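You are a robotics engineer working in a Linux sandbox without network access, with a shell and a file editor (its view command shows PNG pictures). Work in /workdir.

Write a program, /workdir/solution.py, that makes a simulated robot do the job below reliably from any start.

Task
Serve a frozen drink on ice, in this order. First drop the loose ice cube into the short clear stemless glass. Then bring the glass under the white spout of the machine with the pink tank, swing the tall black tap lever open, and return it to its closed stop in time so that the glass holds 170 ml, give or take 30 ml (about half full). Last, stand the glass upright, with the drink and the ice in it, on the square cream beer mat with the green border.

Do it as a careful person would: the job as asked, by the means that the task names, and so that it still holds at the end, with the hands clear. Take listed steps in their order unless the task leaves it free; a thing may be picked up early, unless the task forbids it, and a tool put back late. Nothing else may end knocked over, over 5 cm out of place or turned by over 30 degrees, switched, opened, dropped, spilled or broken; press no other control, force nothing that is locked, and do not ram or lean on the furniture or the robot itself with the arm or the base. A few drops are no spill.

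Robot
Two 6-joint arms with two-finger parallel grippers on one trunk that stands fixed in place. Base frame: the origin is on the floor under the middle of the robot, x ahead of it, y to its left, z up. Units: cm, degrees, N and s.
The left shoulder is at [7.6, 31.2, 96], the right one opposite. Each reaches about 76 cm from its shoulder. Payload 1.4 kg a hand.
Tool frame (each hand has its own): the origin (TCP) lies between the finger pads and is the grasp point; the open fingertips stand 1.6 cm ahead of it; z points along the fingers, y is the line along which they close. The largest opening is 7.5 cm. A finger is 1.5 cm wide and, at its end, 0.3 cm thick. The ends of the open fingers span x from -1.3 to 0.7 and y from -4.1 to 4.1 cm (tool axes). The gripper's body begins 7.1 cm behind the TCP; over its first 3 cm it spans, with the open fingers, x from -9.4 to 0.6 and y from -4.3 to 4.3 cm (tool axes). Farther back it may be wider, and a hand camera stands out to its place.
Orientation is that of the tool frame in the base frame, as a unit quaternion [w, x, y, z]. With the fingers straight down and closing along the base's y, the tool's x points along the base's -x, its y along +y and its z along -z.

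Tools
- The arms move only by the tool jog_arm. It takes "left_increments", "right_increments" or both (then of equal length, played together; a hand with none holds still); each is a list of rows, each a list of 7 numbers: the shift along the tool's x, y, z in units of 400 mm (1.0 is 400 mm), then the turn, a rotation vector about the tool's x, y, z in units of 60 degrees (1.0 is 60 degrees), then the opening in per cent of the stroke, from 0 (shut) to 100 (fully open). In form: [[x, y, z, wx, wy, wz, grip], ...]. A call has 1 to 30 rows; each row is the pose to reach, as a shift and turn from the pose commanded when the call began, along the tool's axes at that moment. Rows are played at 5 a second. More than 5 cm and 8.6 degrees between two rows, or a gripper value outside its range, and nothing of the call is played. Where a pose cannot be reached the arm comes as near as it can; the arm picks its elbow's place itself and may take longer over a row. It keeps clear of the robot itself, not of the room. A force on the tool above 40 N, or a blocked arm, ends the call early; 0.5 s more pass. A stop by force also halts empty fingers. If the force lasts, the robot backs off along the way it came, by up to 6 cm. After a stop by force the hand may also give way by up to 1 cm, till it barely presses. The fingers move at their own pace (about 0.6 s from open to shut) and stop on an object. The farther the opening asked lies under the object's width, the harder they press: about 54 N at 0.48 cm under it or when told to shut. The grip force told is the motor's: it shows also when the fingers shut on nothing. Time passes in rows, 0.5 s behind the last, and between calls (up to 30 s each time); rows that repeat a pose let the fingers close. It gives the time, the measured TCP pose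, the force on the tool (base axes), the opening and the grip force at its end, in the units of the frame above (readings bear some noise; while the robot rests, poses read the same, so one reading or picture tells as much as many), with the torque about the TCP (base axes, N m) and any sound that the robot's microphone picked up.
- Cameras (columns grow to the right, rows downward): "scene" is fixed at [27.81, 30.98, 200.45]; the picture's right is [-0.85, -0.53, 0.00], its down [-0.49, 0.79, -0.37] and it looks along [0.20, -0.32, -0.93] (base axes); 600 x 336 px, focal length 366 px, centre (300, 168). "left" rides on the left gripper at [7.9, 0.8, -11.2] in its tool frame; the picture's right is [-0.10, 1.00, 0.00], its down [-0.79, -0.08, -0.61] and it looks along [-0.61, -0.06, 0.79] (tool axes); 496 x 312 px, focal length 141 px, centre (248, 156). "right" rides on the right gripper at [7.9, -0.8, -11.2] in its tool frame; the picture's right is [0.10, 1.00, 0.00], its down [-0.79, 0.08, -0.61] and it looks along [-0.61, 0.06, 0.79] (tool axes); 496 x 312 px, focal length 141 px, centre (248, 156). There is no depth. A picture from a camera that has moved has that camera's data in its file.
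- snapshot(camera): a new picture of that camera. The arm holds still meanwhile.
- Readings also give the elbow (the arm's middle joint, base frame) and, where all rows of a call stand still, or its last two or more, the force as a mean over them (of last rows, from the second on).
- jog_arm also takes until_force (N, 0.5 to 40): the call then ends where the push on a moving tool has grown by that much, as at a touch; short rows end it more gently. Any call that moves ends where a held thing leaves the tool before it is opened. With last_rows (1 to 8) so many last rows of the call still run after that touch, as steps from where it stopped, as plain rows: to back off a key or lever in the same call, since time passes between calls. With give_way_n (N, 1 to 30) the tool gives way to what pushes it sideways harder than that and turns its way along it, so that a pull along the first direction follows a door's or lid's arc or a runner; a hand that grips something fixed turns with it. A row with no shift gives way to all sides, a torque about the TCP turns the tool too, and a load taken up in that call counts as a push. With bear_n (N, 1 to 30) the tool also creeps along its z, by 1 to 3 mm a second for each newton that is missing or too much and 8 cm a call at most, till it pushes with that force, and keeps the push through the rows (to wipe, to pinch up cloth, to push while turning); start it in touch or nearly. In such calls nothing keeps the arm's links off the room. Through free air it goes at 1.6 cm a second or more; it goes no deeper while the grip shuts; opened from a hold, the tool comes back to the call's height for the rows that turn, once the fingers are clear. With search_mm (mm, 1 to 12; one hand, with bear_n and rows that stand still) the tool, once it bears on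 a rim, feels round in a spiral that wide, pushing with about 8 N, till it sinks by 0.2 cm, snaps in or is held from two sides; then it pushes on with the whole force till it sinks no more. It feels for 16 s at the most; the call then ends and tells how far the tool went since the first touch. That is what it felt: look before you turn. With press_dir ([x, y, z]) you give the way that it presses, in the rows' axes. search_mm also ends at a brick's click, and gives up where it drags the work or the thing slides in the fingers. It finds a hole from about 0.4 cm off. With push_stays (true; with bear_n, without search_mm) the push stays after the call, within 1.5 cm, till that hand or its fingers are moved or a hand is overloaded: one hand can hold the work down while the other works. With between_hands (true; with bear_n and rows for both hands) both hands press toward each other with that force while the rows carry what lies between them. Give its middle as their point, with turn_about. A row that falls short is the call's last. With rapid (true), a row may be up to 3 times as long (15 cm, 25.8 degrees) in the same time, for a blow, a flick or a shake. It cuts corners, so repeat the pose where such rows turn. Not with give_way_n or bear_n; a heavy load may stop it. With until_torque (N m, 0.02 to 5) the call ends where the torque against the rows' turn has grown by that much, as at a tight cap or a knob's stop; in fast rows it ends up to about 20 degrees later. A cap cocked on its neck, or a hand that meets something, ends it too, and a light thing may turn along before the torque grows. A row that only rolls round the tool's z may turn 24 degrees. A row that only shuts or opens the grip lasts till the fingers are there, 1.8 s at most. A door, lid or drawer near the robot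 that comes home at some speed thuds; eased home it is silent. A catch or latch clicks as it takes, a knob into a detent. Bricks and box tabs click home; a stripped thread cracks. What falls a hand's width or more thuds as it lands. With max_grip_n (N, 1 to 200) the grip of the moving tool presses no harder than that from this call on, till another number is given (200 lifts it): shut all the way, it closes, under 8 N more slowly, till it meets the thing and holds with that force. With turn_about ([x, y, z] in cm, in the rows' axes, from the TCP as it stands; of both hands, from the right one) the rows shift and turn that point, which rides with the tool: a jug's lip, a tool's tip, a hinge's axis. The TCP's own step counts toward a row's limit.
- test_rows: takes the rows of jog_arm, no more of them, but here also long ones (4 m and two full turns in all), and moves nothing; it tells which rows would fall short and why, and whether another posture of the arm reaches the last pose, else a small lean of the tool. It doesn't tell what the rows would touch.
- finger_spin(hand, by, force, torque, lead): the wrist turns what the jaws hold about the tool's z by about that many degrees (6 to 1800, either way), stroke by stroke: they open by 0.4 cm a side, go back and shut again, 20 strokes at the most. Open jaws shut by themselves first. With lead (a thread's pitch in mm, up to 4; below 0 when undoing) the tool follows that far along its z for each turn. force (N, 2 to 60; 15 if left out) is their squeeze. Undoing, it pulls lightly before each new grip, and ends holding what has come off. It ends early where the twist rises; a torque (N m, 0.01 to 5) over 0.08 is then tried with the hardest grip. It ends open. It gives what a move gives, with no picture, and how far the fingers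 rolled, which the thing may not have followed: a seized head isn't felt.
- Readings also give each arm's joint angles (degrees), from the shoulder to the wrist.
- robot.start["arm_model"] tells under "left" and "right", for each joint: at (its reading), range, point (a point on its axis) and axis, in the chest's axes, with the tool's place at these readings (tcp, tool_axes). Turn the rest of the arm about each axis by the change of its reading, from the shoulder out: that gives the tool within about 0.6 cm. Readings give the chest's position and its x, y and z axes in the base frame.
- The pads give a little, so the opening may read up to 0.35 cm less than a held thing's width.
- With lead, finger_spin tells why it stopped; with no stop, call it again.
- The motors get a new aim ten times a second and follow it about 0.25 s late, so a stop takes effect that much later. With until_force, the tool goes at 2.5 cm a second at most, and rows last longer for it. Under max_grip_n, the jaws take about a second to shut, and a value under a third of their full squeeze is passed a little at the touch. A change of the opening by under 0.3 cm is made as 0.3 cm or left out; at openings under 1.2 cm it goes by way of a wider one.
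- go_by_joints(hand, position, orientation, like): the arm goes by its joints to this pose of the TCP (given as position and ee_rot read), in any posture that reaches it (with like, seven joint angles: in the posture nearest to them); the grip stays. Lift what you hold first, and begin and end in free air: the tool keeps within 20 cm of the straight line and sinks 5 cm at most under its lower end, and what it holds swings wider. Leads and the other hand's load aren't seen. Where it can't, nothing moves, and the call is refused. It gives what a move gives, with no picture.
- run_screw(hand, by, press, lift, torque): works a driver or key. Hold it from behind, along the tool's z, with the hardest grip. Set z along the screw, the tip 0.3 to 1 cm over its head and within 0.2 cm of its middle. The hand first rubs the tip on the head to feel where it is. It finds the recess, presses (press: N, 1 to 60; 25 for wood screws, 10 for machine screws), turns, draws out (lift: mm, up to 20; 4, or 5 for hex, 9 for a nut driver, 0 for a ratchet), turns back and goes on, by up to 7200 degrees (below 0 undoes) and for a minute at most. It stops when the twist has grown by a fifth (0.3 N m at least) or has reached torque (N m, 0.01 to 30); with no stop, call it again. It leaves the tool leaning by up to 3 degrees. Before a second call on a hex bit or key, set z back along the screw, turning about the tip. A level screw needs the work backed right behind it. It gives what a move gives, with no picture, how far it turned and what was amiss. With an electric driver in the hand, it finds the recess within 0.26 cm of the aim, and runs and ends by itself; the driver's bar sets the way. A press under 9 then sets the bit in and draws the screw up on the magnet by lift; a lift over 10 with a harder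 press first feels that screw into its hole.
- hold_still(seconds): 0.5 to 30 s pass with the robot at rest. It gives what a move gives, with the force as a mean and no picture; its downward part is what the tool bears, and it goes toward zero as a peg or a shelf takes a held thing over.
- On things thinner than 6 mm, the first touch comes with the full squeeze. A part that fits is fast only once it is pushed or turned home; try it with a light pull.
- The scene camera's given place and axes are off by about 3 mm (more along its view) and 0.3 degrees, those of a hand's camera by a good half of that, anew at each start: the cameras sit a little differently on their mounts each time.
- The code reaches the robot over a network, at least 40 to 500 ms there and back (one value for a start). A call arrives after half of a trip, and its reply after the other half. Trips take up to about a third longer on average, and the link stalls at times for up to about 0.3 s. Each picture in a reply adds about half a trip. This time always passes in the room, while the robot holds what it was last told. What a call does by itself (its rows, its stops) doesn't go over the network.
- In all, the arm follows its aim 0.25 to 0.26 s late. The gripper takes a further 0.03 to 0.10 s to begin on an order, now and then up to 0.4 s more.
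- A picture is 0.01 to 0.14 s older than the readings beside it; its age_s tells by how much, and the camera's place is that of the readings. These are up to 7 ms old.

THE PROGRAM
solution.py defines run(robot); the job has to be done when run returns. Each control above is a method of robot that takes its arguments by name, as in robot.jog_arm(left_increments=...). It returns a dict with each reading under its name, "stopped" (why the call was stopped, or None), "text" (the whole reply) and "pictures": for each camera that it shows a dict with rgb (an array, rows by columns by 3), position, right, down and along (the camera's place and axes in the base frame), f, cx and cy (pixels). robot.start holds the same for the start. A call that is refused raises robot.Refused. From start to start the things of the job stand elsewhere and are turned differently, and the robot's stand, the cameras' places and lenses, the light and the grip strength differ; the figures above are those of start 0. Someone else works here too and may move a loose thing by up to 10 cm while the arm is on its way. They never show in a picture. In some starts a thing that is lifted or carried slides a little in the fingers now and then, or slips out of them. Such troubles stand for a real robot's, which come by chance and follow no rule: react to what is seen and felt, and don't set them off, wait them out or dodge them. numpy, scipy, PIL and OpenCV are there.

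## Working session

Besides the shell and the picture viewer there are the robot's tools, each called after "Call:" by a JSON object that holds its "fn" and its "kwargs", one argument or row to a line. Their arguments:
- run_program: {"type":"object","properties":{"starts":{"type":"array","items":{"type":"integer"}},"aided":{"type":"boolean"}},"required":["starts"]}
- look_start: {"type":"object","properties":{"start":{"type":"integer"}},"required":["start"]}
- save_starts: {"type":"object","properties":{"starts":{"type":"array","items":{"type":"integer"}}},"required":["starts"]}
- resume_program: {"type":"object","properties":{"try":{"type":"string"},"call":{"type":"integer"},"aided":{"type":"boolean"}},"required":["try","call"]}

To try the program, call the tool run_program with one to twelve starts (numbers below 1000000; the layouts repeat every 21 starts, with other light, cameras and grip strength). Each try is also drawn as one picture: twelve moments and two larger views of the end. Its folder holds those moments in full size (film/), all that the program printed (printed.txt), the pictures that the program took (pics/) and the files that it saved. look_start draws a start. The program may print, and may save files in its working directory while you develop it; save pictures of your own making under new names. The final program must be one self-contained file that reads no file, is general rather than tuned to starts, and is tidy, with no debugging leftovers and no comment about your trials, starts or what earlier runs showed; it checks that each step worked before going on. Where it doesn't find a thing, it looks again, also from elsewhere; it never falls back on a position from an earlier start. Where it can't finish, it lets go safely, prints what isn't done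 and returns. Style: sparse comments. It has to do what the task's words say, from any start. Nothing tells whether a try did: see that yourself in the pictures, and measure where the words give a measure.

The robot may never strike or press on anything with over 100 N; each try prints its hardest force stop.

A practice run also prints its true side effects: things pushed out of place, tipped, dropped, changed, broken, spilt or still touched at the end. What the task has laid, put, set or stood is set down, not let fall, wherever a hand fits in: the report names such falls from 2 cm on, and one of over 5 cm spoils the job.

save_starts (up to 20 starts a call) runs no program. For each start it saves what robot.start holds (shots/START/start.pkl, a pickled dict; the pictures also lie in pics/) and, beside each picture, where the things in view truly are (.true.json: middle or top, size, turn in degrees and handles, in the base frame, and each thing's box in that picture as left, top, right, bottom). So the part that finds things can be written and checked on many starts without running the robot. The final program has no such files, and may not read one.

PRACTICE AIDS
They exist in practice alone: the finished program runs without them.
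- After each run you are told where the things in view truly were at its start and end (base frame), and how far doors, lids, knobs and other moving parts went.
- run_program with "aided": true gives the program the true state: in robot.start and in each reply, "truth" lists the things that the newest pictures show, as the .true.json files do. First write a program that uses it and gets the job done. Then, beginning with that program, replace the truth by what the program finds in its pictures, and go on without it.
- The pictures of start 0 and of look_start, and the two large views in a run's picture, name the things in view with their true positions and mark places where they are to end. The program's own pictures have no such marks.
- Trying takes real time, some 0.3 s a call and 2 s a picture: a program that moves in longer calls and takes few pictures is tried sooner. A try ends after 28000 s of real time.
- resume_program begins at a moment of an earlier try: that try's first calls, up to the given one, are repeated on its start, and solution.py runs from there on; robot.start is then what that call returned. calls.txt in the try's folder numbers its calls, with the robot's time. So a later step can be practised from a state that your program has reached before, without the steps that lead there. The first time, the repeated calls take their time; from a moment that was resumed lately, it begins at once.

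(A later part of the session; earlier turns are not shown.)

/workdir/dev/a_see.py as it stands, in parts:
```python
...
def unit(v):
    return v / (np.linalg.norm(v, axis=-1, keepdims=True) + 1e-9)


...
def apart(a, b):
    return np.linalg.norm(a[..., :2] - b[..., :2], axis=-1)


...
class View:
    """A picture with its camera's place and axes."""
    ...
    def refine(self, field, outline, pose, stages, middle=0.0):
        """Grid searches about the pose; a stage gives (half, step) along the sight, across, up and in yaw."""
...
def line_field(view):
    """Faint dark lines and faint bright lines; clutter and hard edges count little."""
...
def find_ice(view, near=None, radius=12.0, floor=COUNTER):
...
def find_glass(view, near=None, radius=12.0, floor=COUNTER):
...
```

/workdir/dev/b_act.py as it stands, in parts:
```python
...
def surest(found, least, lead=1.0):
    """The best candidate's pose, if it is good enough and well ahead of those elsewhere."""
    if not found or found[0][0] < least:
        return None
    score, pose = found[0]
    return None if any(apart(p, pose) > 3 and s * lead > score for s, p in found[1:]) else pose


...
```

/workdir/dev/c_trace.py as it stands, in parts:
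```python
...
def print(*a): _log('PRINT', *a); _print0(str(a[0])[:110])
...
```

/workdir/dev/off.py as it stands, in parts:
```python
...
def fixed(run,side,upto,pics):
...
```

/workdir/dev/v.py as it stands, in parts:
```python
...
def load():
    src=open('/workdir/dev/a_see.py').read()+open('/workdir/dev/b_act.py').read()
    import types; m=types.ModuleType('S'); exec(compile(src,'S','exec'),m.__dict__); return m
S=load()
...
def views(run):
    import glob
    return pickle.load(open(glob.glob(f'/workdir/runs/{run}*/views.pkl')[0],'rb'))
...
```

View /workdir/out/a.png

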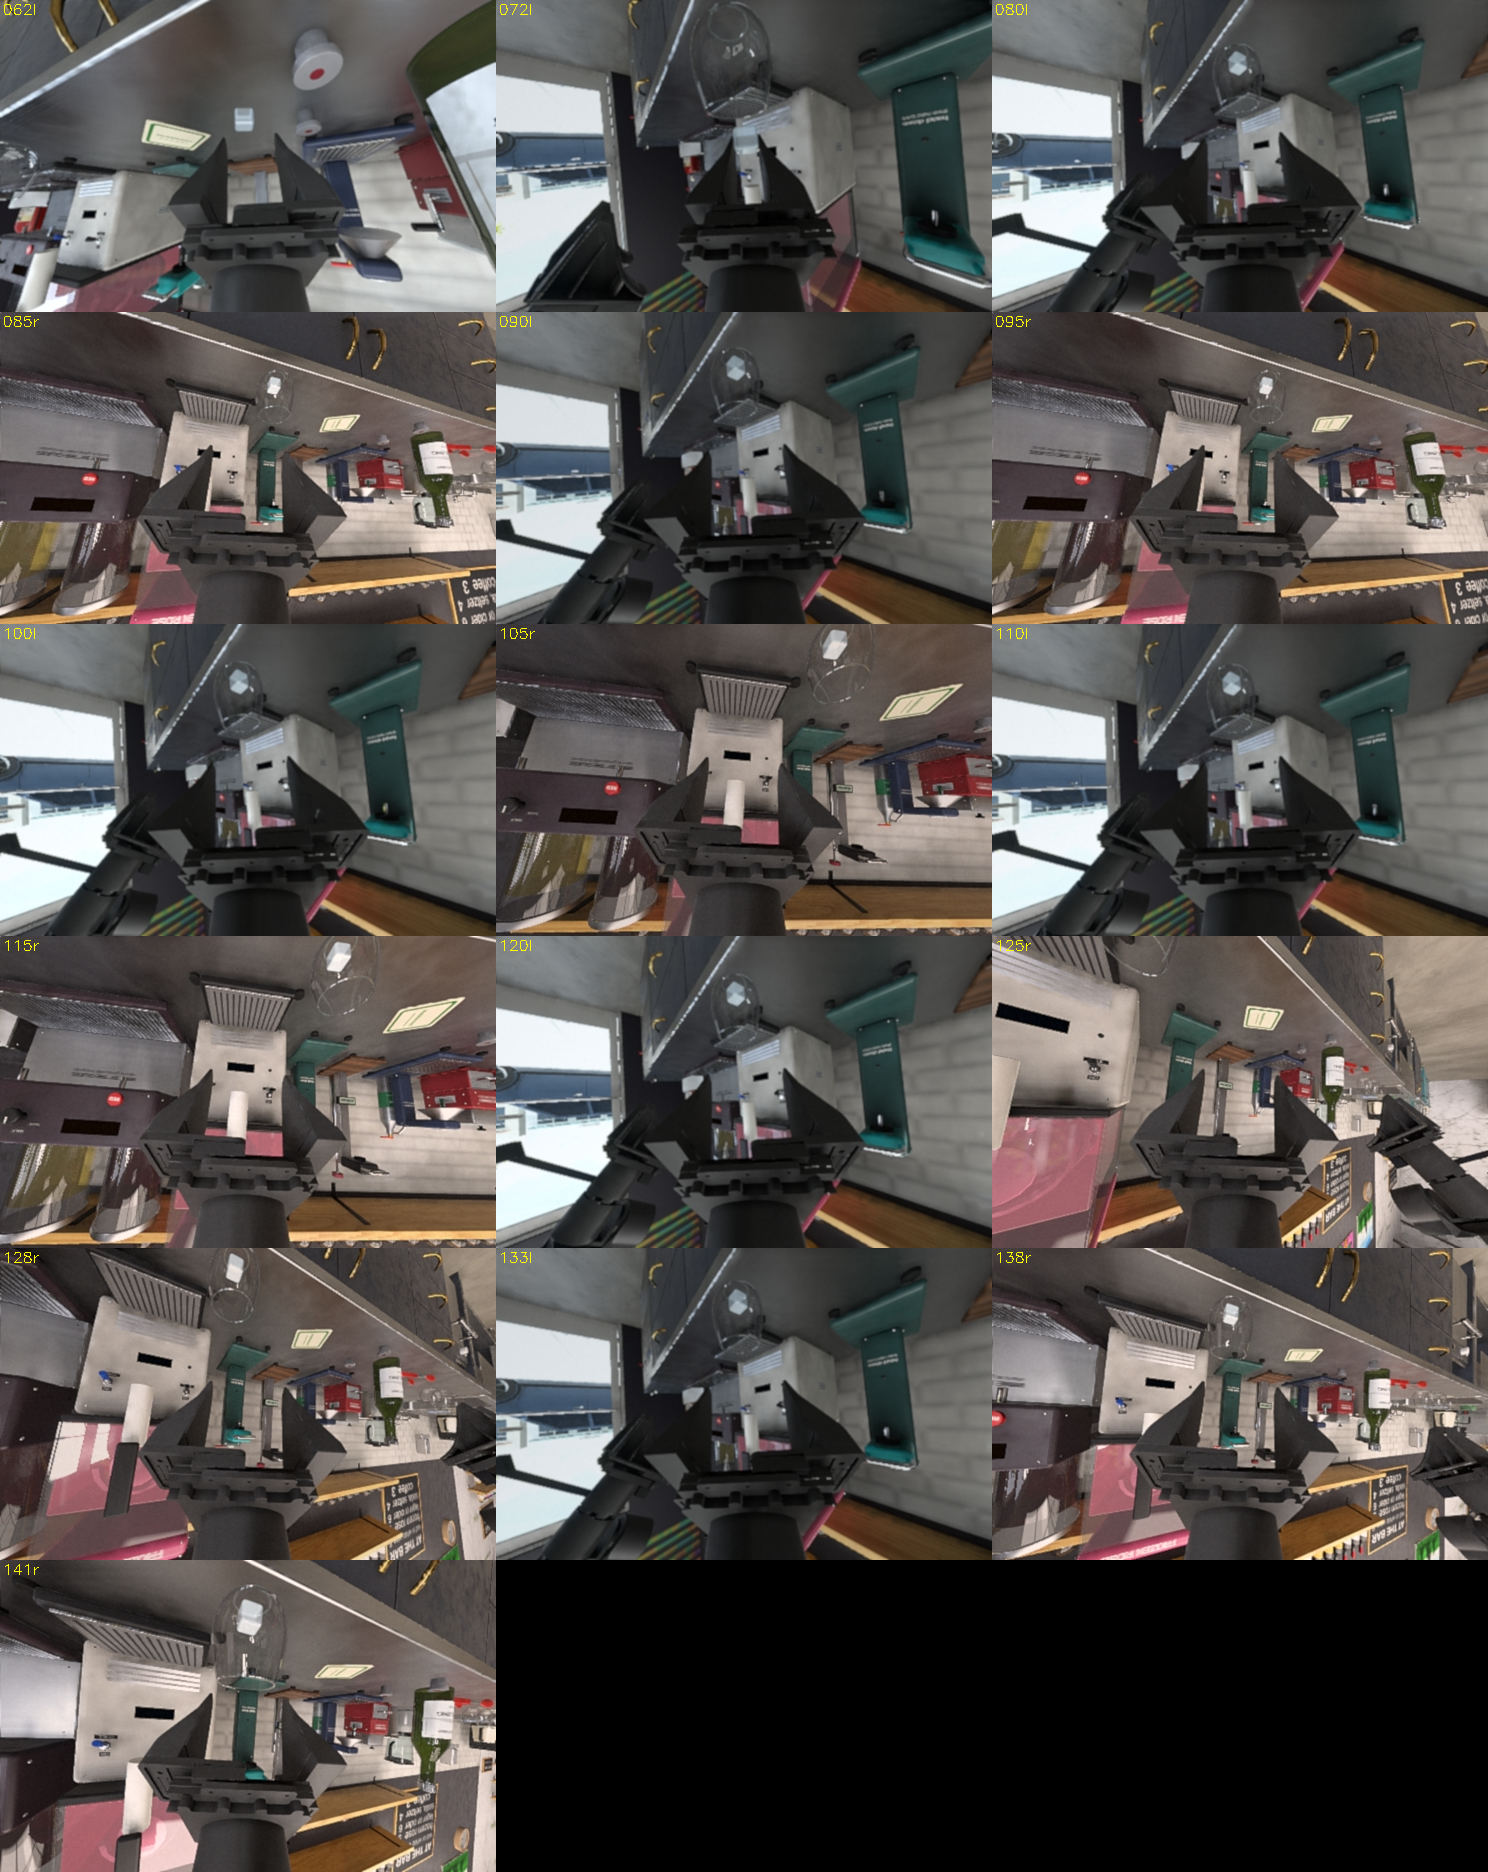

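```bash
cd /workdir/dev && cat > t4.py <<'EOF'
from off import *
np.set_printoptions(precision=2,suppress=True)
for run,upto,pics in (('052_start163',133,[44,49,80,90,100,110,120,133]),('051_start142',100,None)):
    fs=sorted(int(f.split('/')[-1][:3]) for f in glob.glob(f'/workdir/runs/{run}/pics/*_left.png'))
    pics=[n for n in fs if (n in pics if pics else 40<n<100)]
    for n,v in fixed(run,'left',upto,pics):
        f=S.find_glass(v,np.array([49.3,-16.4,90]))
        print(run,n,' | '.join('%.2f %s'%(s,p) for s,p in f[:3]),[round(s,2) for s,p in S.find_ice(v,f[0][1],1.5,f[0][1][2]+.5)][:1])
EOF
python3 t4.py
```

```text
052_start163 49 0.22 [ 47.46 -13.39  90.44] | 0.16 [ 38.84 -14.98  89.27] | 0.14 [ 45.3  -23.67  89.27] [np.float64(0.73)]
052_start163 80 0.32 [ 50.48 -16.98  89.59] | 0.32 [ 50.73 -17.33  89.05] | 0.30 [ 48.03 -15.2   90.83] [np.float64(0.92)]
052_start163 90 0.35 [ 48.09 -15.39  90.73] | 0.35 [ 50.62 -17.35  88.94] | 0.26 [ 42.98 -19.27  88.65] [np.float64(0.91)]
052_start163 100 0.34 [ 50.59 -17.37  88.97] | 0.34 [ 48.04 -15.32  90.79] | 0.24 [ 42.65 -18.85  90.  ] [np.float64(0.92)]
052_start163 110 0.34 [ 47.85 -15.08  90.87] | 0.30 [ 50.58 -17.35  88.94] | 0.21 [ 40.43 -14.56  89.06] [np.float64(0.92)]
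052_start163 120 0.36 [ 47.95 -15.15  90.86] | 0.33 [ 50.66 -17.39  88.88] | 0.24 [ 42.26 -18.24  91.14] [np.float64(0.91)]
052_start163 133 0.35 [ 47.99 -15.29  90.86] | 0.35 [ 49.43 -16.42  89.92] | 0.34 [ 50.37 -17.08  89.29] [np.float64(0.92)]
051_start142 43 0.19 [ 49.93 -15.84  89.22] | 0.19 [ 48.   -12.34  89.88] | 0.19 [ 48.   -12.34  89.91] [np.float64(0.66)]
051_start142 48 0.10 [ 57.5  -22.37  89.98] | 0.10 [ 57.64 -22.75  89.97] | 0.10 [ 57.66 -22.81  89.94] [np.float64(0.71)]
051_start142 57 0.49 [ 48.99 -16.71  90.29] | 0.48 [ 49.93 -17.36  89.43] | 0.30 [ 46.82 -23.07  89.76] [np.float64(0.5)]
051_start142 65 0.31 [ 48.85 -15.92  90.78] | 0.27 [ 51.38 -17.89  89.1 ] | 0.25 [ 42.66 -14.43  90.23] [np.float64(0.9)]
051_start142 76 0.36 [ 48.74 -15.89  90.81] | 0.32 [ 51.12 -17.46  90.08] | 0.25 [ 43.72 -22.4   89.32] [np.float64(0.91)]
```

```bash
cd /workdir/dev && cat > t5.py <<'EOF'
from off import *
import pickle
np.set_printoptions(precision=2,suppress=True,linewidth=200)
def profile(v,p):
    field=S.line_field(v); sight=S.unit(p+4*S.UP-v.eye); out=[]
    for d in np.arange(-3.2,3.3,.4):
        s,q=v.refine(field,S.glass_outline,p+d*sight,[[(0,1),(0.45,0.075),(0.75,0.075)]],4)
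        out.append(s*np.sqrt(v.f/((q+4*S.UP-v.eye)@v.axes[2])))
    return np.array(out)
for n,v in fixed('052_start163','left',133,[53,80,90,100,110,120,133]):
    print(n,profile(v,np.array([49.3,-16.4,90])))
rows=[]
for f in sorted(glob.glob('/workdir/runs/0[345]*/views.pkl')):
    for r in pickle.load(open(f,'rb')):
        if r['who'].startswith('sight_glass') and 'serve' not in r['who'] and 'fill' not in r['who'] and 'glass' in r['T'] and r['T']['glass'][1]<5:
            rows.append((f.split('/')[-2],r))
print(len(rows)); pickle.dump(rows,open('/workdir/out/sg.pkl','wb'))
EOF
python3 t5.py
```

```text
53 [0.29 0.32 0.33 0.32 0.3  0.31 0.29 0.29 0.35 0.35 0.32 0.32 0.34 0.37 0.36 0.33 0.3 ]
80 [0.25 0.29 0.32 0.3  0.29 0.27 0.26 0.25 0.27 0.27 0.31 0.3  0.3  0.31 0.31 0.31 0.32]
90 [0.27 0.31 0.32 0.33 0.34 0.31 0.3  0.28 0.31 0.31 0.31 0.32 0.34 0.34 0.32 0.32 0.3 ]
100 [0.27 0.32 0.32 0.33 0.33 0.31 0.29 0.27 0.29 0.28 0.3  0.31 0.33 0.34 0.31 0.3  0.29]
110 [0.26 0.29 0.31 0.33 0.31 0.3  0.28 0.27 0.26 0.26 0.28 0.28 0.3  0.3  0.29 0.29 0.26]
120 [0.27 0.3  0.33 0.35 0.34 0.3  0.28 0.25 0.28 0.28 0.3  0.32 0.32 0.32 0.32 0.31 0.29]
133 [0.3  0.31 0.32 0.34 0.33 0.3  0.3  0.29 0.35 0.32 0.3  0.33 0.33 0.33 0.34 0.34 0.31]
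203
```

```bash
cd /workdir/dev && cat > t6.py <<'EOF'
from off import *
import pickle
np.set_printoptions(precision=2,suppress=True,linewidth=200)
rows=pickle.load(open('/workdir/out/sg.pkl','rb')); E=[]
def mean(found,lead):
    s=np.array([f[0] for f in found]); p=np.array([f[1] for f in found])
    w=np.maximum(s*lead-s[0],0); m=w@p/w.sum()
    return m if S.apart(p[w>0],m).max()<2.2 else np.full(3,np.nan)
for run,r in rows:
    v=S.View(r['pic']); g=np.array(r['T']['glass'][0])-[0,0,4.6]
    f=S.find_glass(v,g+[.3,-.2,0],12.0,round(g[2]))
    a=S.surest(f,0.0,1.2); a=np.full(3,np.nan) if a is None else a
    m=mean(f,1.2); sight=S.unit(g+4*S.UP-v.eye)
    E.append([f[0][0],(a-g)@sight,(m-g)@sight,np.linalg.norm(a-m)])
    if not E[-1][3]<0.35 or f[0][0]<.33: print(run,r['n'],r['side'],np.array(E[-1]),np.array([x[0] for x in f]))
E=np.array(E); print(np.nanstd(E[:,1:3],0),np.nanpercentile(abs(E[:,1:3]),[50,90,99],axis=0),np.isnan(E).sum(0))
EOF
python3 t6.py
```

```text
034_start113 76 right [ 0.29 -0.15 -0.15  0.  ] [0.29 0.19 0.19 0.17 0.15]
034_start114 76 right [ 0.3  -0.29 -0.29  0.  ] [0.3  0.19 0.18 0.17 0.17]
034_start115 78 right [ 0.24 -0.13 -0.13  0.  ] [0.24 0.17 0.16 0.14 0.14]
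034_start118 77 right [0.33 0.57 0.59 0.02] [0.33 0.33 0.26 0.23 0.21]
034_start119 93 right [0.2  0.39 0.44 0.05] [0.2  0.2  0.11 0.1  0.09]
035_start120 82 right [0.32 0.36 0.39 0.03] [0.32 0.32 0.32 0.15 0.14]
035_start121 63 left [ 0.36 -0.39  0.42  0.81] [0.36 0.34 0.24 0.23 0.2 ]
035_start124 80 right [ 0.33 -0.24 -0.22  0.02] [0.33 0.33 0.23 0.16 0.13]
038_start126 85 right [ 0.31 -0.07 -0.09  0.02] [0.31 0.31 0.2  0.18 0.15]
038_start127 110 right [0.22 0.39 0.37 0.02] [0.22 0.22 0.15 0.14 0.13]
038_start128 83 right [ 0.23 -0.38 -0.41  0.03] [0.23 0.23 0.18 0.11 0.11]
038_start129 80 right [0.29 0.3  0.35 0.06] [0.29 0.29 0.21 0.19 0.16]
038_start130 126 right [0.32 0.19 0.19 0.  ] [0.32 0.16 0.15 0.14 0.14]
045_start130 86 right [0.33 0.19 0.19 0.  ] [0.33 0.17 0.16 0.15 0.15]
045_start132 83 right [0.28 0.39 0.46 0.07] [0.28 0.28 0.16 0.15 0.13]
045_start134 80 right [ 0.25 -0.01  0.01  0.03] [0.25 0.25 0.18 0.15 0.13]
045_start135 104 right [ 0.27 -0.01 -0.03  0.03] [0.27 0.27 0.2  0.15 0.14]
046_start136 83 right [ 0.26 -0.01 -0.01  0.  ] [0.26 0.18 0.16 0.15 0.13]
046_start140 83 right [0.26 0.41 0.37 0.06] [0.26 0.23 0.13 0.12 0.12]
049_start130 94 right [0.31 0.2  0.2  0.  ] [0.31 0.15 0.14 0.13 0.11]
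049_start134 132 right [ 0.27 -0.01 -0.03  0.02] [0.27 0.27 0.21 0.16 0.16]
049_start135 83 right [ 0.28 -0.22 -0.16  0.07] [0.28 0.27 0.19 0.18 0.18]
049_start136 52 left [ 0.65 -0.29  0.23  0.52] [0.65 0.6  0.58 0.31 0.18]
049_start136 83 right [ 0.26 -0.11 -0.11  0.  ] [0.26 0.16 0.14 0.13 0.12]
049_start140 79 right [0.27 0.27 0.3  0.03] [0.27 0.27 0.26 0.11 0.1 ]
050_start130 105 right [0.28 0.47 0.47 0.01] [0.28 0.28 0.18 0.13 0.12]
050_start130 126 right [0.31 0.2  0.2  0.  ] [0.31 0.15 0.15 0.14 0.13]
050_start134 83 right [ 0.27 -0.12 -0.09  0.04] [0.27 0.26 0.16 0.16 0.13]
050_start135 99 right [ 0.26 -0.1  -0.17  0.07] [0.26 0.26 0.17 0.16 0.14]
050_start137 116 right [0.31 0.42 0.44 0.02] [0.31 0.31 0.26 0.15 0.14]
050_start140 79 right [0.25 0.31 0.3  0.01] [0.25 0.24 0.14 0.11 0.11]
[0.34 0.32] [[0.33 0.33]
 [0.7  0.7 ]
 [1.4  1.31]] [0 0 0 0]
```

```bash
cd /workdir && cmp solution.py dev/final_1.py && wc -l solution.py && cat dev/a_see.py
```

```text
1236 solution.py
"""Serve a frozen drink on ice: cube into the glass, fill it at the tap, stand it on the beer mat.

Things are found by laying their outlines on the pictures. Units: cm, degrees, N, s, ml.
"""
from contextlib import suppress

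import cv2
import numpy as np
from scipy.interpolate import PchipInterpolator
from scipy.spatial.transform import Rotation
from scipy.stats import theilslopes

COUNTER = 90.0
EDGE = 46.0  # the nearest that the counter comes
TRAY = 3.0
ICE = 2.4
MAT = 9.4
GLASS_HEIGHT = 9.2
GLASS_RADIUS = PchipInterpolator([0, 0.6, 1.5, 2.5, 3.5, 5, 6.5, 8, 9.2],
                                 [2.05, 2.55, 3.17, 3.56, 3.78, 3.77, 3.54, 3.25, 3.08])
DRINK_RADIUS = PchipInterpolator([0.4, 1.2, 2.2, 3.1, 4, 5, 6, 9.2], [1.74, 2.54, 3.48, 3.67, 3.8, 3.65, 3.48, 2.95])
BOTTLE_RADIUS = PchipInterpolator([0, 14], [3.7, 3.7])
SERVING = 170.0
UP = np.array([0.0, 0.0, 1.0])

# The machine, from the point of the counter under its spout.
SET_BACK = 16.0
PIVOT = np.array([-2.5, 0.0, 31.0])
HANDLE = np.array([-2.8, 0.0, 39.5])
TRAY_HALF = np.array([6.0, 9.0])
KEEP_OFF = np.array([  # x, y, radius, and how far ahead of its grasp point a hand can meet it
    [0, 0, 1.8, 1.5], [4.3, 7.5, 1, 1.5], [2.5, 10.5, 0, -7], *[[x, 11.5, 0, 1.5] for x in (6, 10, 14, 18)]])
MACHINE_EDGES = [  # two ends and the darker side
    *[edge for s in (-1, 1) for edge in (
        ([-3.3, 1.4 * s, 31.5], [-3.3, 1.4 * s, 41.3], [0, -s, 0]),
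        ([0, 1.8 * s, 25.5], [0, 1.8 * s, 30.5], [0, s, 0]),
        ([6, 3.4 * s, 12.6], [6, 3.4 * s, 14.4], [0, -s, 0]),
        ([6, -3.1, 13.5 + 1.15 * s], [6, 3.1, 13.5 + 1.15 * s], [0, 0, -s]),
        ([6, 11.5 * s, 5], [6, 11.5 * s, 25], [0, s, 0]),
        ([6, 4 * s, 26.6], [6, 10.5 * s, 26.6], [0, 0, 1]))],
    ([-3.5, -1.1, 41.6], [-3.5, 1.1, 41.6], [0, 0, -1]),
    ([-3.5, -1.1, 31.0], [-3.5, 1.1, 31.0], [0, 0, 1])]


# Geometry

def unit(v):
    return v / (np.linalg.norm(v, axis=-1, keepdims=True) + 1e-9)


def toward(heading):
    a = np.radians(heading)
    return np.stack([np.cos(a), np.sin(a), 0 * a], -1)


def heading_of(v):
    return np.degrees(np.arctan2(v[..., 1], v[..., 0]))


def apart(a, b):
    return np.linalg.norm(a[..., :2] - b[..., :2], axis=-1)


def span(half, step):
    n = round(half / step)
    return np.arange(-n, n + 1) * step


def grid(*axes):
    return np.stack(np.meshgrid(*axes, indexing='ij'), -1).reshape(-1, len(axes)).astype(float)


def turn(degrees):
    return Rotation.from_rotvec(degrees, degrees=True).as_matrix()


def degrees_of(matrix):
    return Rotation.from_matrix(matrix).as_rotvec(degrees=True)


def facing(heading, pitch):
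    """Tool axes for fingers that point along the heading, pitched down, and close level."""
    z = toward(heading) * np.cos(np.radians(pitch)) - UP * np.sin(np.radians(pitch))
    y = toward(heading + 90.0)
    return np.stack([np.cross(y, z), y, z], 1)


def volume(level):
    """The drink in the glass when it stands this high with the cube afloat."""
    z = np.linspace(0.3, max(level, 0.3), 60)
    return max(np.mean(np.pi * GLASS_RADIUS(z) ** 2) * (z[-1] - z[0]) - ICE ** 3, 0.0)


# Pictures

class View:
    """A picture with its camera's place and axes."""

    def __init__(self, picture):
        self.rgb = picture['rgb'].astype(np.float32)
        self.eye = np.array(picture['position'], float)
        self.axes = np.array([picture['right'], picture['down'], picture['along']], float)
        self.f = picture['f']
        self.centre = np.array([picture['cx'], picture['cy']]) - 0.5

    def project(self, points):
        d = (points - self.eye) @ self.axes.T
        return self.centre + self.f * d[..., :2] / np.maximum(d[..., 2:], 0.01)

    def sample(self, image, points):
        uv = np.clip(self.project(points), -9, 9999).astype(np.float32)
        return cv2.remap(image, uv[..., 0], uv[..., 1], cv2.INTER_LINEAR)

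    def around(self, image, places, radius, count=12):
        """The image on a circle about each place, square to the line of sight."""
        sight = unit(places - self.eye)[:, None]
        across = unit(np.cross(UP, sight))
        a = np.linspace(0, 2 * np.pi, count, endpoint=False)[:, None]
        return self.sample(image, places[:, None] + radius * (across * np.cos(a) + np.cross(sight, across) * np.sin(a)))

    def at_height(self, pose, height):
        """The pose, slid along the line of sight to this height."""
        return np.r_[self.eye + (pose[:3] - self.eye) * (height - self.eye[2]) / (pose[2] - self.eye[2]), pose[3:]]

    def match(self, field, outline, poses):
        """How well the outline lies on the field's edges, for each pose."""
        image, fold = field
        scores = []
        for i in range(0, len(poses), 3000):
            points, normals, weights = outline(self.eye, poses[i:i + 3000])
            n = normals @ self.axes[0] + 1j * (normals @ self.axes[1])
            n = (n / (abs(n) + 1e-9))[..., None] ** fold
            seen = self.sample(image, points)
            weights = np.atleast_3d(weights)
            fit = (seen[..., 0::2] * n.real + seen[..., 1::2] * n.imag) * weights
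            scores.append(fit.sum((1, 2)) / weights.sum((1, 2)))
        return np.concatenate(scores)

    def refine(self, field, outline, pose, stages, middle=0.0):
        """Grid searches about the pose; a stage gives (half, step) along the sight, across, up and in yaw."""
        sight = unit(pose[:3] + UP * middle - self.eye)
        across = unit(np.cross(UP, sight))
        basis = np.eye(len(pose))
        basis[:3, :3] = sight, across, np.cross(sight, across)
        for stage in stages:
            poses = pose + grid(*[span(*s) for s in stage]) @ basis
            scores = self.match(field, outline, poses)
            pose = poses[scores.argmax()]
        return scores.max(), pose

    def line_planes(self):
        """Normals and lengths of the straight lines in a hand's picture, without the gripper's own."""
        grey = np.sqrt(self.rgb.mean(2))
        grey = np.clip(grey / np.percentile(grey, 98) * 240, 0, 255).astype(np.uint8)
        grey = cv2.resize(grey, None, fx=2, fy=2, interpolation=cv2.INTER_CUBIC)
        lines = cv2.createLineSegmentDetector(cv2.LSD_REFINE_STD, 0.6, 0.6, 1.0).detect(grey)[0]
        ends = (np.zeros((0, 2, 2)) if lines is None else lines.reshape(-1, 2, 2)) / 2 - 0.25 - self.centre
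        length = np.linalg.norm(ends[:, 0] - ends[:, 1], axis=1)
        u, v = ends.mean(1).T
        keep = (length > 12) & ((abs(u) > 118) | (v < np.maximum(abs(u) - 55, 0) - 26))
        rays = ends[keep] / self.f @ self.axes[:2] + self.axes[2]
        return unit(np.cross(rays[:, 0], rays[:, 1])), length[keep]


def blur(image, sigma):
    return cv2.GaussianBlur(image, (0, 0), sigma)


def step_field(image, floor):
    """Edges, pointing to the darker side; a slope of `floor` a pixel counts half."""
    image = blur(image, 0.8)
    slope = -np.dstack([cv2.Sobel(image, -1, 1, 0), cv2.Sobel(image, -1, 0, 1)]) / 8
    return slope / (np.linalg.norm(slope, axis=2, keepdims=True) + floor), 1


def line_field(view):
    """Faint dark lines and faint bright lines; clutter and hard edges count little."""
    grey = blur(np.sqrt(view.rgb.mean(2) + 4), 0.9)
    x, y, xx, yy, xy = (cv2.Sobel(grey, -1, *order) for order in ((1, 0), (0, 1), (2, 0), (0, 2), (1, 1)))
    size = np.hypot(xx - yy, 2 * xy)
    faint = 6 * np.percentile(size, 30) + 1e-3
    gain = 2 * faint / (faint ** 2 + 0.5 * size ** 2 + blur(size ** 2, 3) + 0.3 * (x * x + y * y))
    lines = np.dstack([(xx - yy) * gain, 2 * xy * gain])
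    dark = np.clip((xx + yy) / (size + 1e-6), -1, 1)[..., None]
    return np.dstack([lines * np.maximum(dark, 0), lines * np.minimum(dark, 0)]).astype(np.float32), 2


def pinkness(view):
    r, g, _ = (view.rgb + 1).transpose(2, 0, 1)
    return r - g * np.median((r / g)[::4, ::4])


# Outlines: points, the normals that they show in the picture, and weights

def yawed(points, poses):
    c, s = np.cos(np.radians(poses[:, 3:4])), np.sin(np.radians(poses[:, 3:4]))
    x, y, z = points.T
    return np.stack([c * x - s * y, s * x + c * y, z + 0 * c], -1)


def cube_outline(eye, poses):
    faces = [(a * np.eye(3)[i], b * np.eye(3)[i - 1]) for i in range(3) for a in (-1, 1) for b in (-1, 1)]
    a, b = np.repeat(np.array(faces), 3, 0).transpose(1, 0, 2)
    along = np.cross(a, b)
    rounded = ICE / 2 - 0.13
    points = poses[:, None, :3] + yawed((a + b) * rounded + along * np.tile([-0.7, 0, 0.7], 12)[:, None], poses)
    sight = unit(points - eye)
    a, b, along = (yawed(v, poses) for v in (a, b, along))
    normals = np.cross(sight, along)
    normals *= np.sign((normals * (a + b)).sum(-1, keepdims=True))
    outermost = (sight * a).sum(-1) * (sight * b).sum(-1) < 0
    return points, normals, outermost * np.linalg.norm(normals, axis=-1)


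def mat_outline(eye, poses):
    out = np.repeat(toward(np.arange(4) * 90.0), 9, 0)
    along = np.cross(UP, out)
    glare = 0.002 * np.linalg.norm(poses[0, :3] - eye)
    points = poses[:, None, :3] + yawed(out * (MAT / 2 + glare) + along * np.tile(span(4, 1), 4)[:, None], poses)
    return points, np.cross(points - eye, yawed(along, poses)), np.ones(points.shape[:2])


def wall_outline(eye, poses, radius, z):
    r, slope = radius(z), radius(z, 1)
    d = eye - poses
    cos = (r - slope * (z - d[:, 2:])) / np.hypot(d[:, :1], d[:, 1:2])
    sides = []
    for side in (1, -1):
        out = toward(heading_of(d)[:, None] + side * np.degrees(np.arccos(np.clip(cos, -1, 1))))
        wall = out * r[:, None] + UP * z[:, None]
        length = np.minimum(np.linalg.norm(np.gradient(wall, axis=1), axis=2), 1.5)
        sides.append((wall + poses[:, None], out - UP * slope[:, None], length * (abs(cos) < 1) + 1e-6))
    return [np.concatenate(part, 1) for part in zip(*sides)]


def glass_outline(eye, poses):
    heights = np.r_[np.linspace(0.15, 1.5, 6), np.linspace(1.9, 9.0, 20)]
    points, normals, weights = wall_outline(eye, poses, GLASS_RADIUS, heights)
    parts = [(points, normals, weights[..., None] * [1, 0])]
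    out = toward(np.arange(0, 360, 10.0))
    for radius, height, weight in ((3.08, GLASS_HEIGHT - 0.05, 0.18), (2.05, 0.35, 0.05)):
        ring = poses[:, None] + out * radius + UP * height
        parts.append((ring, np.cross(ring - eye, np.cross(UP, out)), np.full((len(poses), len(out), 2), weight)))
    return [np.concatenate(part, 1) for part in zip(*parts)]


def drink_outline(level):
    heights = np.linspace(1.0, max(level - 0.5, 2.4), 18)
    return lambda eye, poses: wall_outline(eye, poses, DRINK_RADIUS, heights)


def label_outline(eye, poses):
    return wall_outline(eye, poses, BOTTLE_RADIUS, np.linspace(3.5, 13.5, 16))


def machine_outline(eye, poses):
    start, end, darker = (np.repeat(np.array(part, float), 8, 0) for part in zip(*MACHINE_EDGES))
    points = poses[:, None] + start + (end - start) * np.tile(np.linspace(0, 1, 8), len(MACHINE_EDGES))[:, None]
    normals = np.cross(points - eye, end - start)
    normals *= np.sign((normals * darker).sum(-1, keepdims=True))
    return points, normals, np.tile(np.linalg.norm(end - start, axis=1) ** 0.5, (len(poses), 1))


# Finders: each gives its candidates as (score, pose), the best first

def counter_grid(step, height, near=None, radius=12.0):
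    if near is None:
        return grid(np.arange(EDGE - 1, EDGE + 32, step), np.arange(-40, 52, step), [height])
    return grid(near[0] + span(radius, step), near[1] + span(radius, step), [height])


def peaks(places, scores, count, gap):
    scores = scores.copy()
    for _ in range(count):
        best = scores.argmax()
        if np.isfinite(scores[best]):
            yield places[best]
            scores[apart(places, places[best]) < gap] = -np.inf


def ranked(found):
    return sorted(found, key=lambda candidate: -candidate[0])


def find_ice(view, near=None, radius=12.0, floor=COUNTER):
    r, g, b = np.log(view.rgb + 10).transpose(2, 0, 1)
    icy = b + blur(b - r, 0.8)
    smooth, red, field = blur(icy, 1.0), blur(r - g, 0.8), step_field(icy, 0.02)
    places = counter_grid(0.35, floor + ICE / 2, near, radius)
    inside = np.hstack([view.around(smooth, places, 0.85, 8), view.around(smooth, places, 0.3, 4)])
    outside = view.around(smooth, places, 2.4, 16)
    contrast = np.percentile(inside, 20, 1) - np.percentile(outside, 75, 1)
    contrast[(outside == 0).sum(1) > 3] = -np.inf
    found = []
    for place in peaks(places, contrast, 6, 2.5):
        score, pose = view.refine(field, cube_outline, np.r_[place, 0], [
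            [(1.5, 1.5), (0.6, 0.15), (0.6, 0.15), (45, 9)], [(1.6, 0.2), (0.1, 0.05), (0.1, 0.05), (9, 3)]])
        centre = pose[None, :3]
        spot = max(view.around(red, centre, size).max() for size in (0.2, 0.5, 0.8))
        if spot - np.median(view.around(red, centre, 2.4)) < 0.1:
            found.append((score, pose))
    return ranked(found)


def fit_mat(view, place):
    green = view.rgb[..., 1]
    field = step_field(green, 0.045 * np.percentile(green, 99))
    return view.refine(field, mat_outline, np.r_[place[:2], COUNTER + 0.15, 0], [
        [(3, 1), (1.5, 0.3), (1.2, 0.2), (45, 6)], [(1.8, 0.3), (0.3, 0.1), (0.3, 0.1), (4, 2)],
        [(0.4, 0.1), (0.08, 0.04), (0.08, 0.04), (1, 0.5)]])


def find_mat(view):
    places = counter_grid(0.7, COUNTER + 0.15)
    green, out = blur(view.rgb[..., 1], 1.0), toward(np.arange(0, 360, 22.5))
    inside = view.sample(green, places[:, None] + np.vstack([out * 2.8, out[::2] * 1.4]))
    outside = view.sample(green, places[:, None] + out * 7.4)
    found = (fit_mat(view, place) for place in peaks(places, inside.mean(1) - np.percentile(outside, 60, 1), 3, 4))
    return ranked((score, pose) for score, pose in found if abs(pose[2] - COUNTER) < 2.5)


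def find_glass(view, near=None, radius=12.0, floor=COUNTER):
    field = line_field(view)
    places = counter_grid(0.35, floor, near, radius)

    def evidence(score, pose):
        return score * np.sqrt(view.f / np.maximum((pose + 4 * UP - view.eye) @ view.axes[2], 8))

    found = []
    for place in peaks(places, evidence(view.match(field, glass_outline, places), places), 5, 1.5):
        score, pose = view.refine(field, glass_outline, place, [
            [(1.6, 0.4), (0.45, 0.15), (0.75, 0.15)], [(0.5, 0.1), (0.12, 0.04), (0.15, 0.05)]], 4)
        found.append((evidence(score, pose), pose))
    return ranked(found)


def drink_level(view, base):
    """Fits a plane to the drink's top, for it sloshes under the tap."""
    z, u = np.arange(1.0, GLASS_HEIGHT, 0.04), span(0.88, 0.055)
    across = unit(np.cross(UP, base - view.eye))
    section = base + (DRINK_RADIUS(z)[:, None] * u)[..., None] * across + UP * z[:, None, None]
    pink = view.sample(pinkness(view), section)
    body = np.percentile(np.median(pink, 1), 90)
    if body < 15:
        return 0.0
    top = ((pink > 0.5 * body) * z[:, None]).max(0)
    tilts = grid(span(1.5, 0.05), np.arange(0, 1.6, 0.04))
    rest = top - tilts @ [u, np.sqrt(1 - u * u)]
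    levels = np.median(rest, 1)
    return levels[np.minimum(abs(rest - levels[:, None]), 0.3).sum(1).argmin()]


def fit_drink(view, base, level, reach):
    """The filled glass near a given place: score and place."""
    return view.refine(step_field(pinkness(view), 4.0), drink_outline(level), base, [
        [(3 * reach, reach / 2), (reach, reach / 6), (reach, reach / 6)], [(0.6, 0.1), (0.15, 0.05), (0.2, 0.05)]], 3)


def find_drink(view, near=None, radius=12.0, floor=COUNTER):
    pink = blur(pinkness(view), 1.0)
    places = counter_grid(0.5, floor, near, radius)
    inside = np.percentile(view.around(pink, places + 3 * UP, 2.0), 25, 1)
    outside = np.percentile(view.around(pink, places + 3 * UP, 5.0), 60, 1)
    return ranked(fit_drink(view, place, 5.5, 0.9) for place in peaks(places, inside - outside, 3, 3))


def find_bottle(view):
    places = grid(EDGE + np.arange(2, 26, 0.5), np.arange(20, 70, 0.25), [COUNTER])
    scores = view.match(step_field(np.log(view.rgb[..., 2] + 20), 0.05), label_outline, places)
    return [(scores.max(), places[scores.argmax()])]


def find_machine(view, near=None, radius=2.0):
    field = step_field(np.log(view.rgb[..., 1] + 20), 0.04)
    if near is None:
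        places = grid(EDGE + SET_BACK + np.arange(-4, 11), np.arange(-50, 0, 0.25), COUNTER + span(1.2, 0.3))
    else:
        places = near + grid(span(radius, 0.5), span(radius, 0.2), span(1.2, 0.2))
    place = places[view.match(field, machine_outline, places).argmax()]
    return [view.refine(field, machine_outline, place, [[(0.8, 0.1), (0.25, 0.05), (0.25, 0.05)]], 25)]
```

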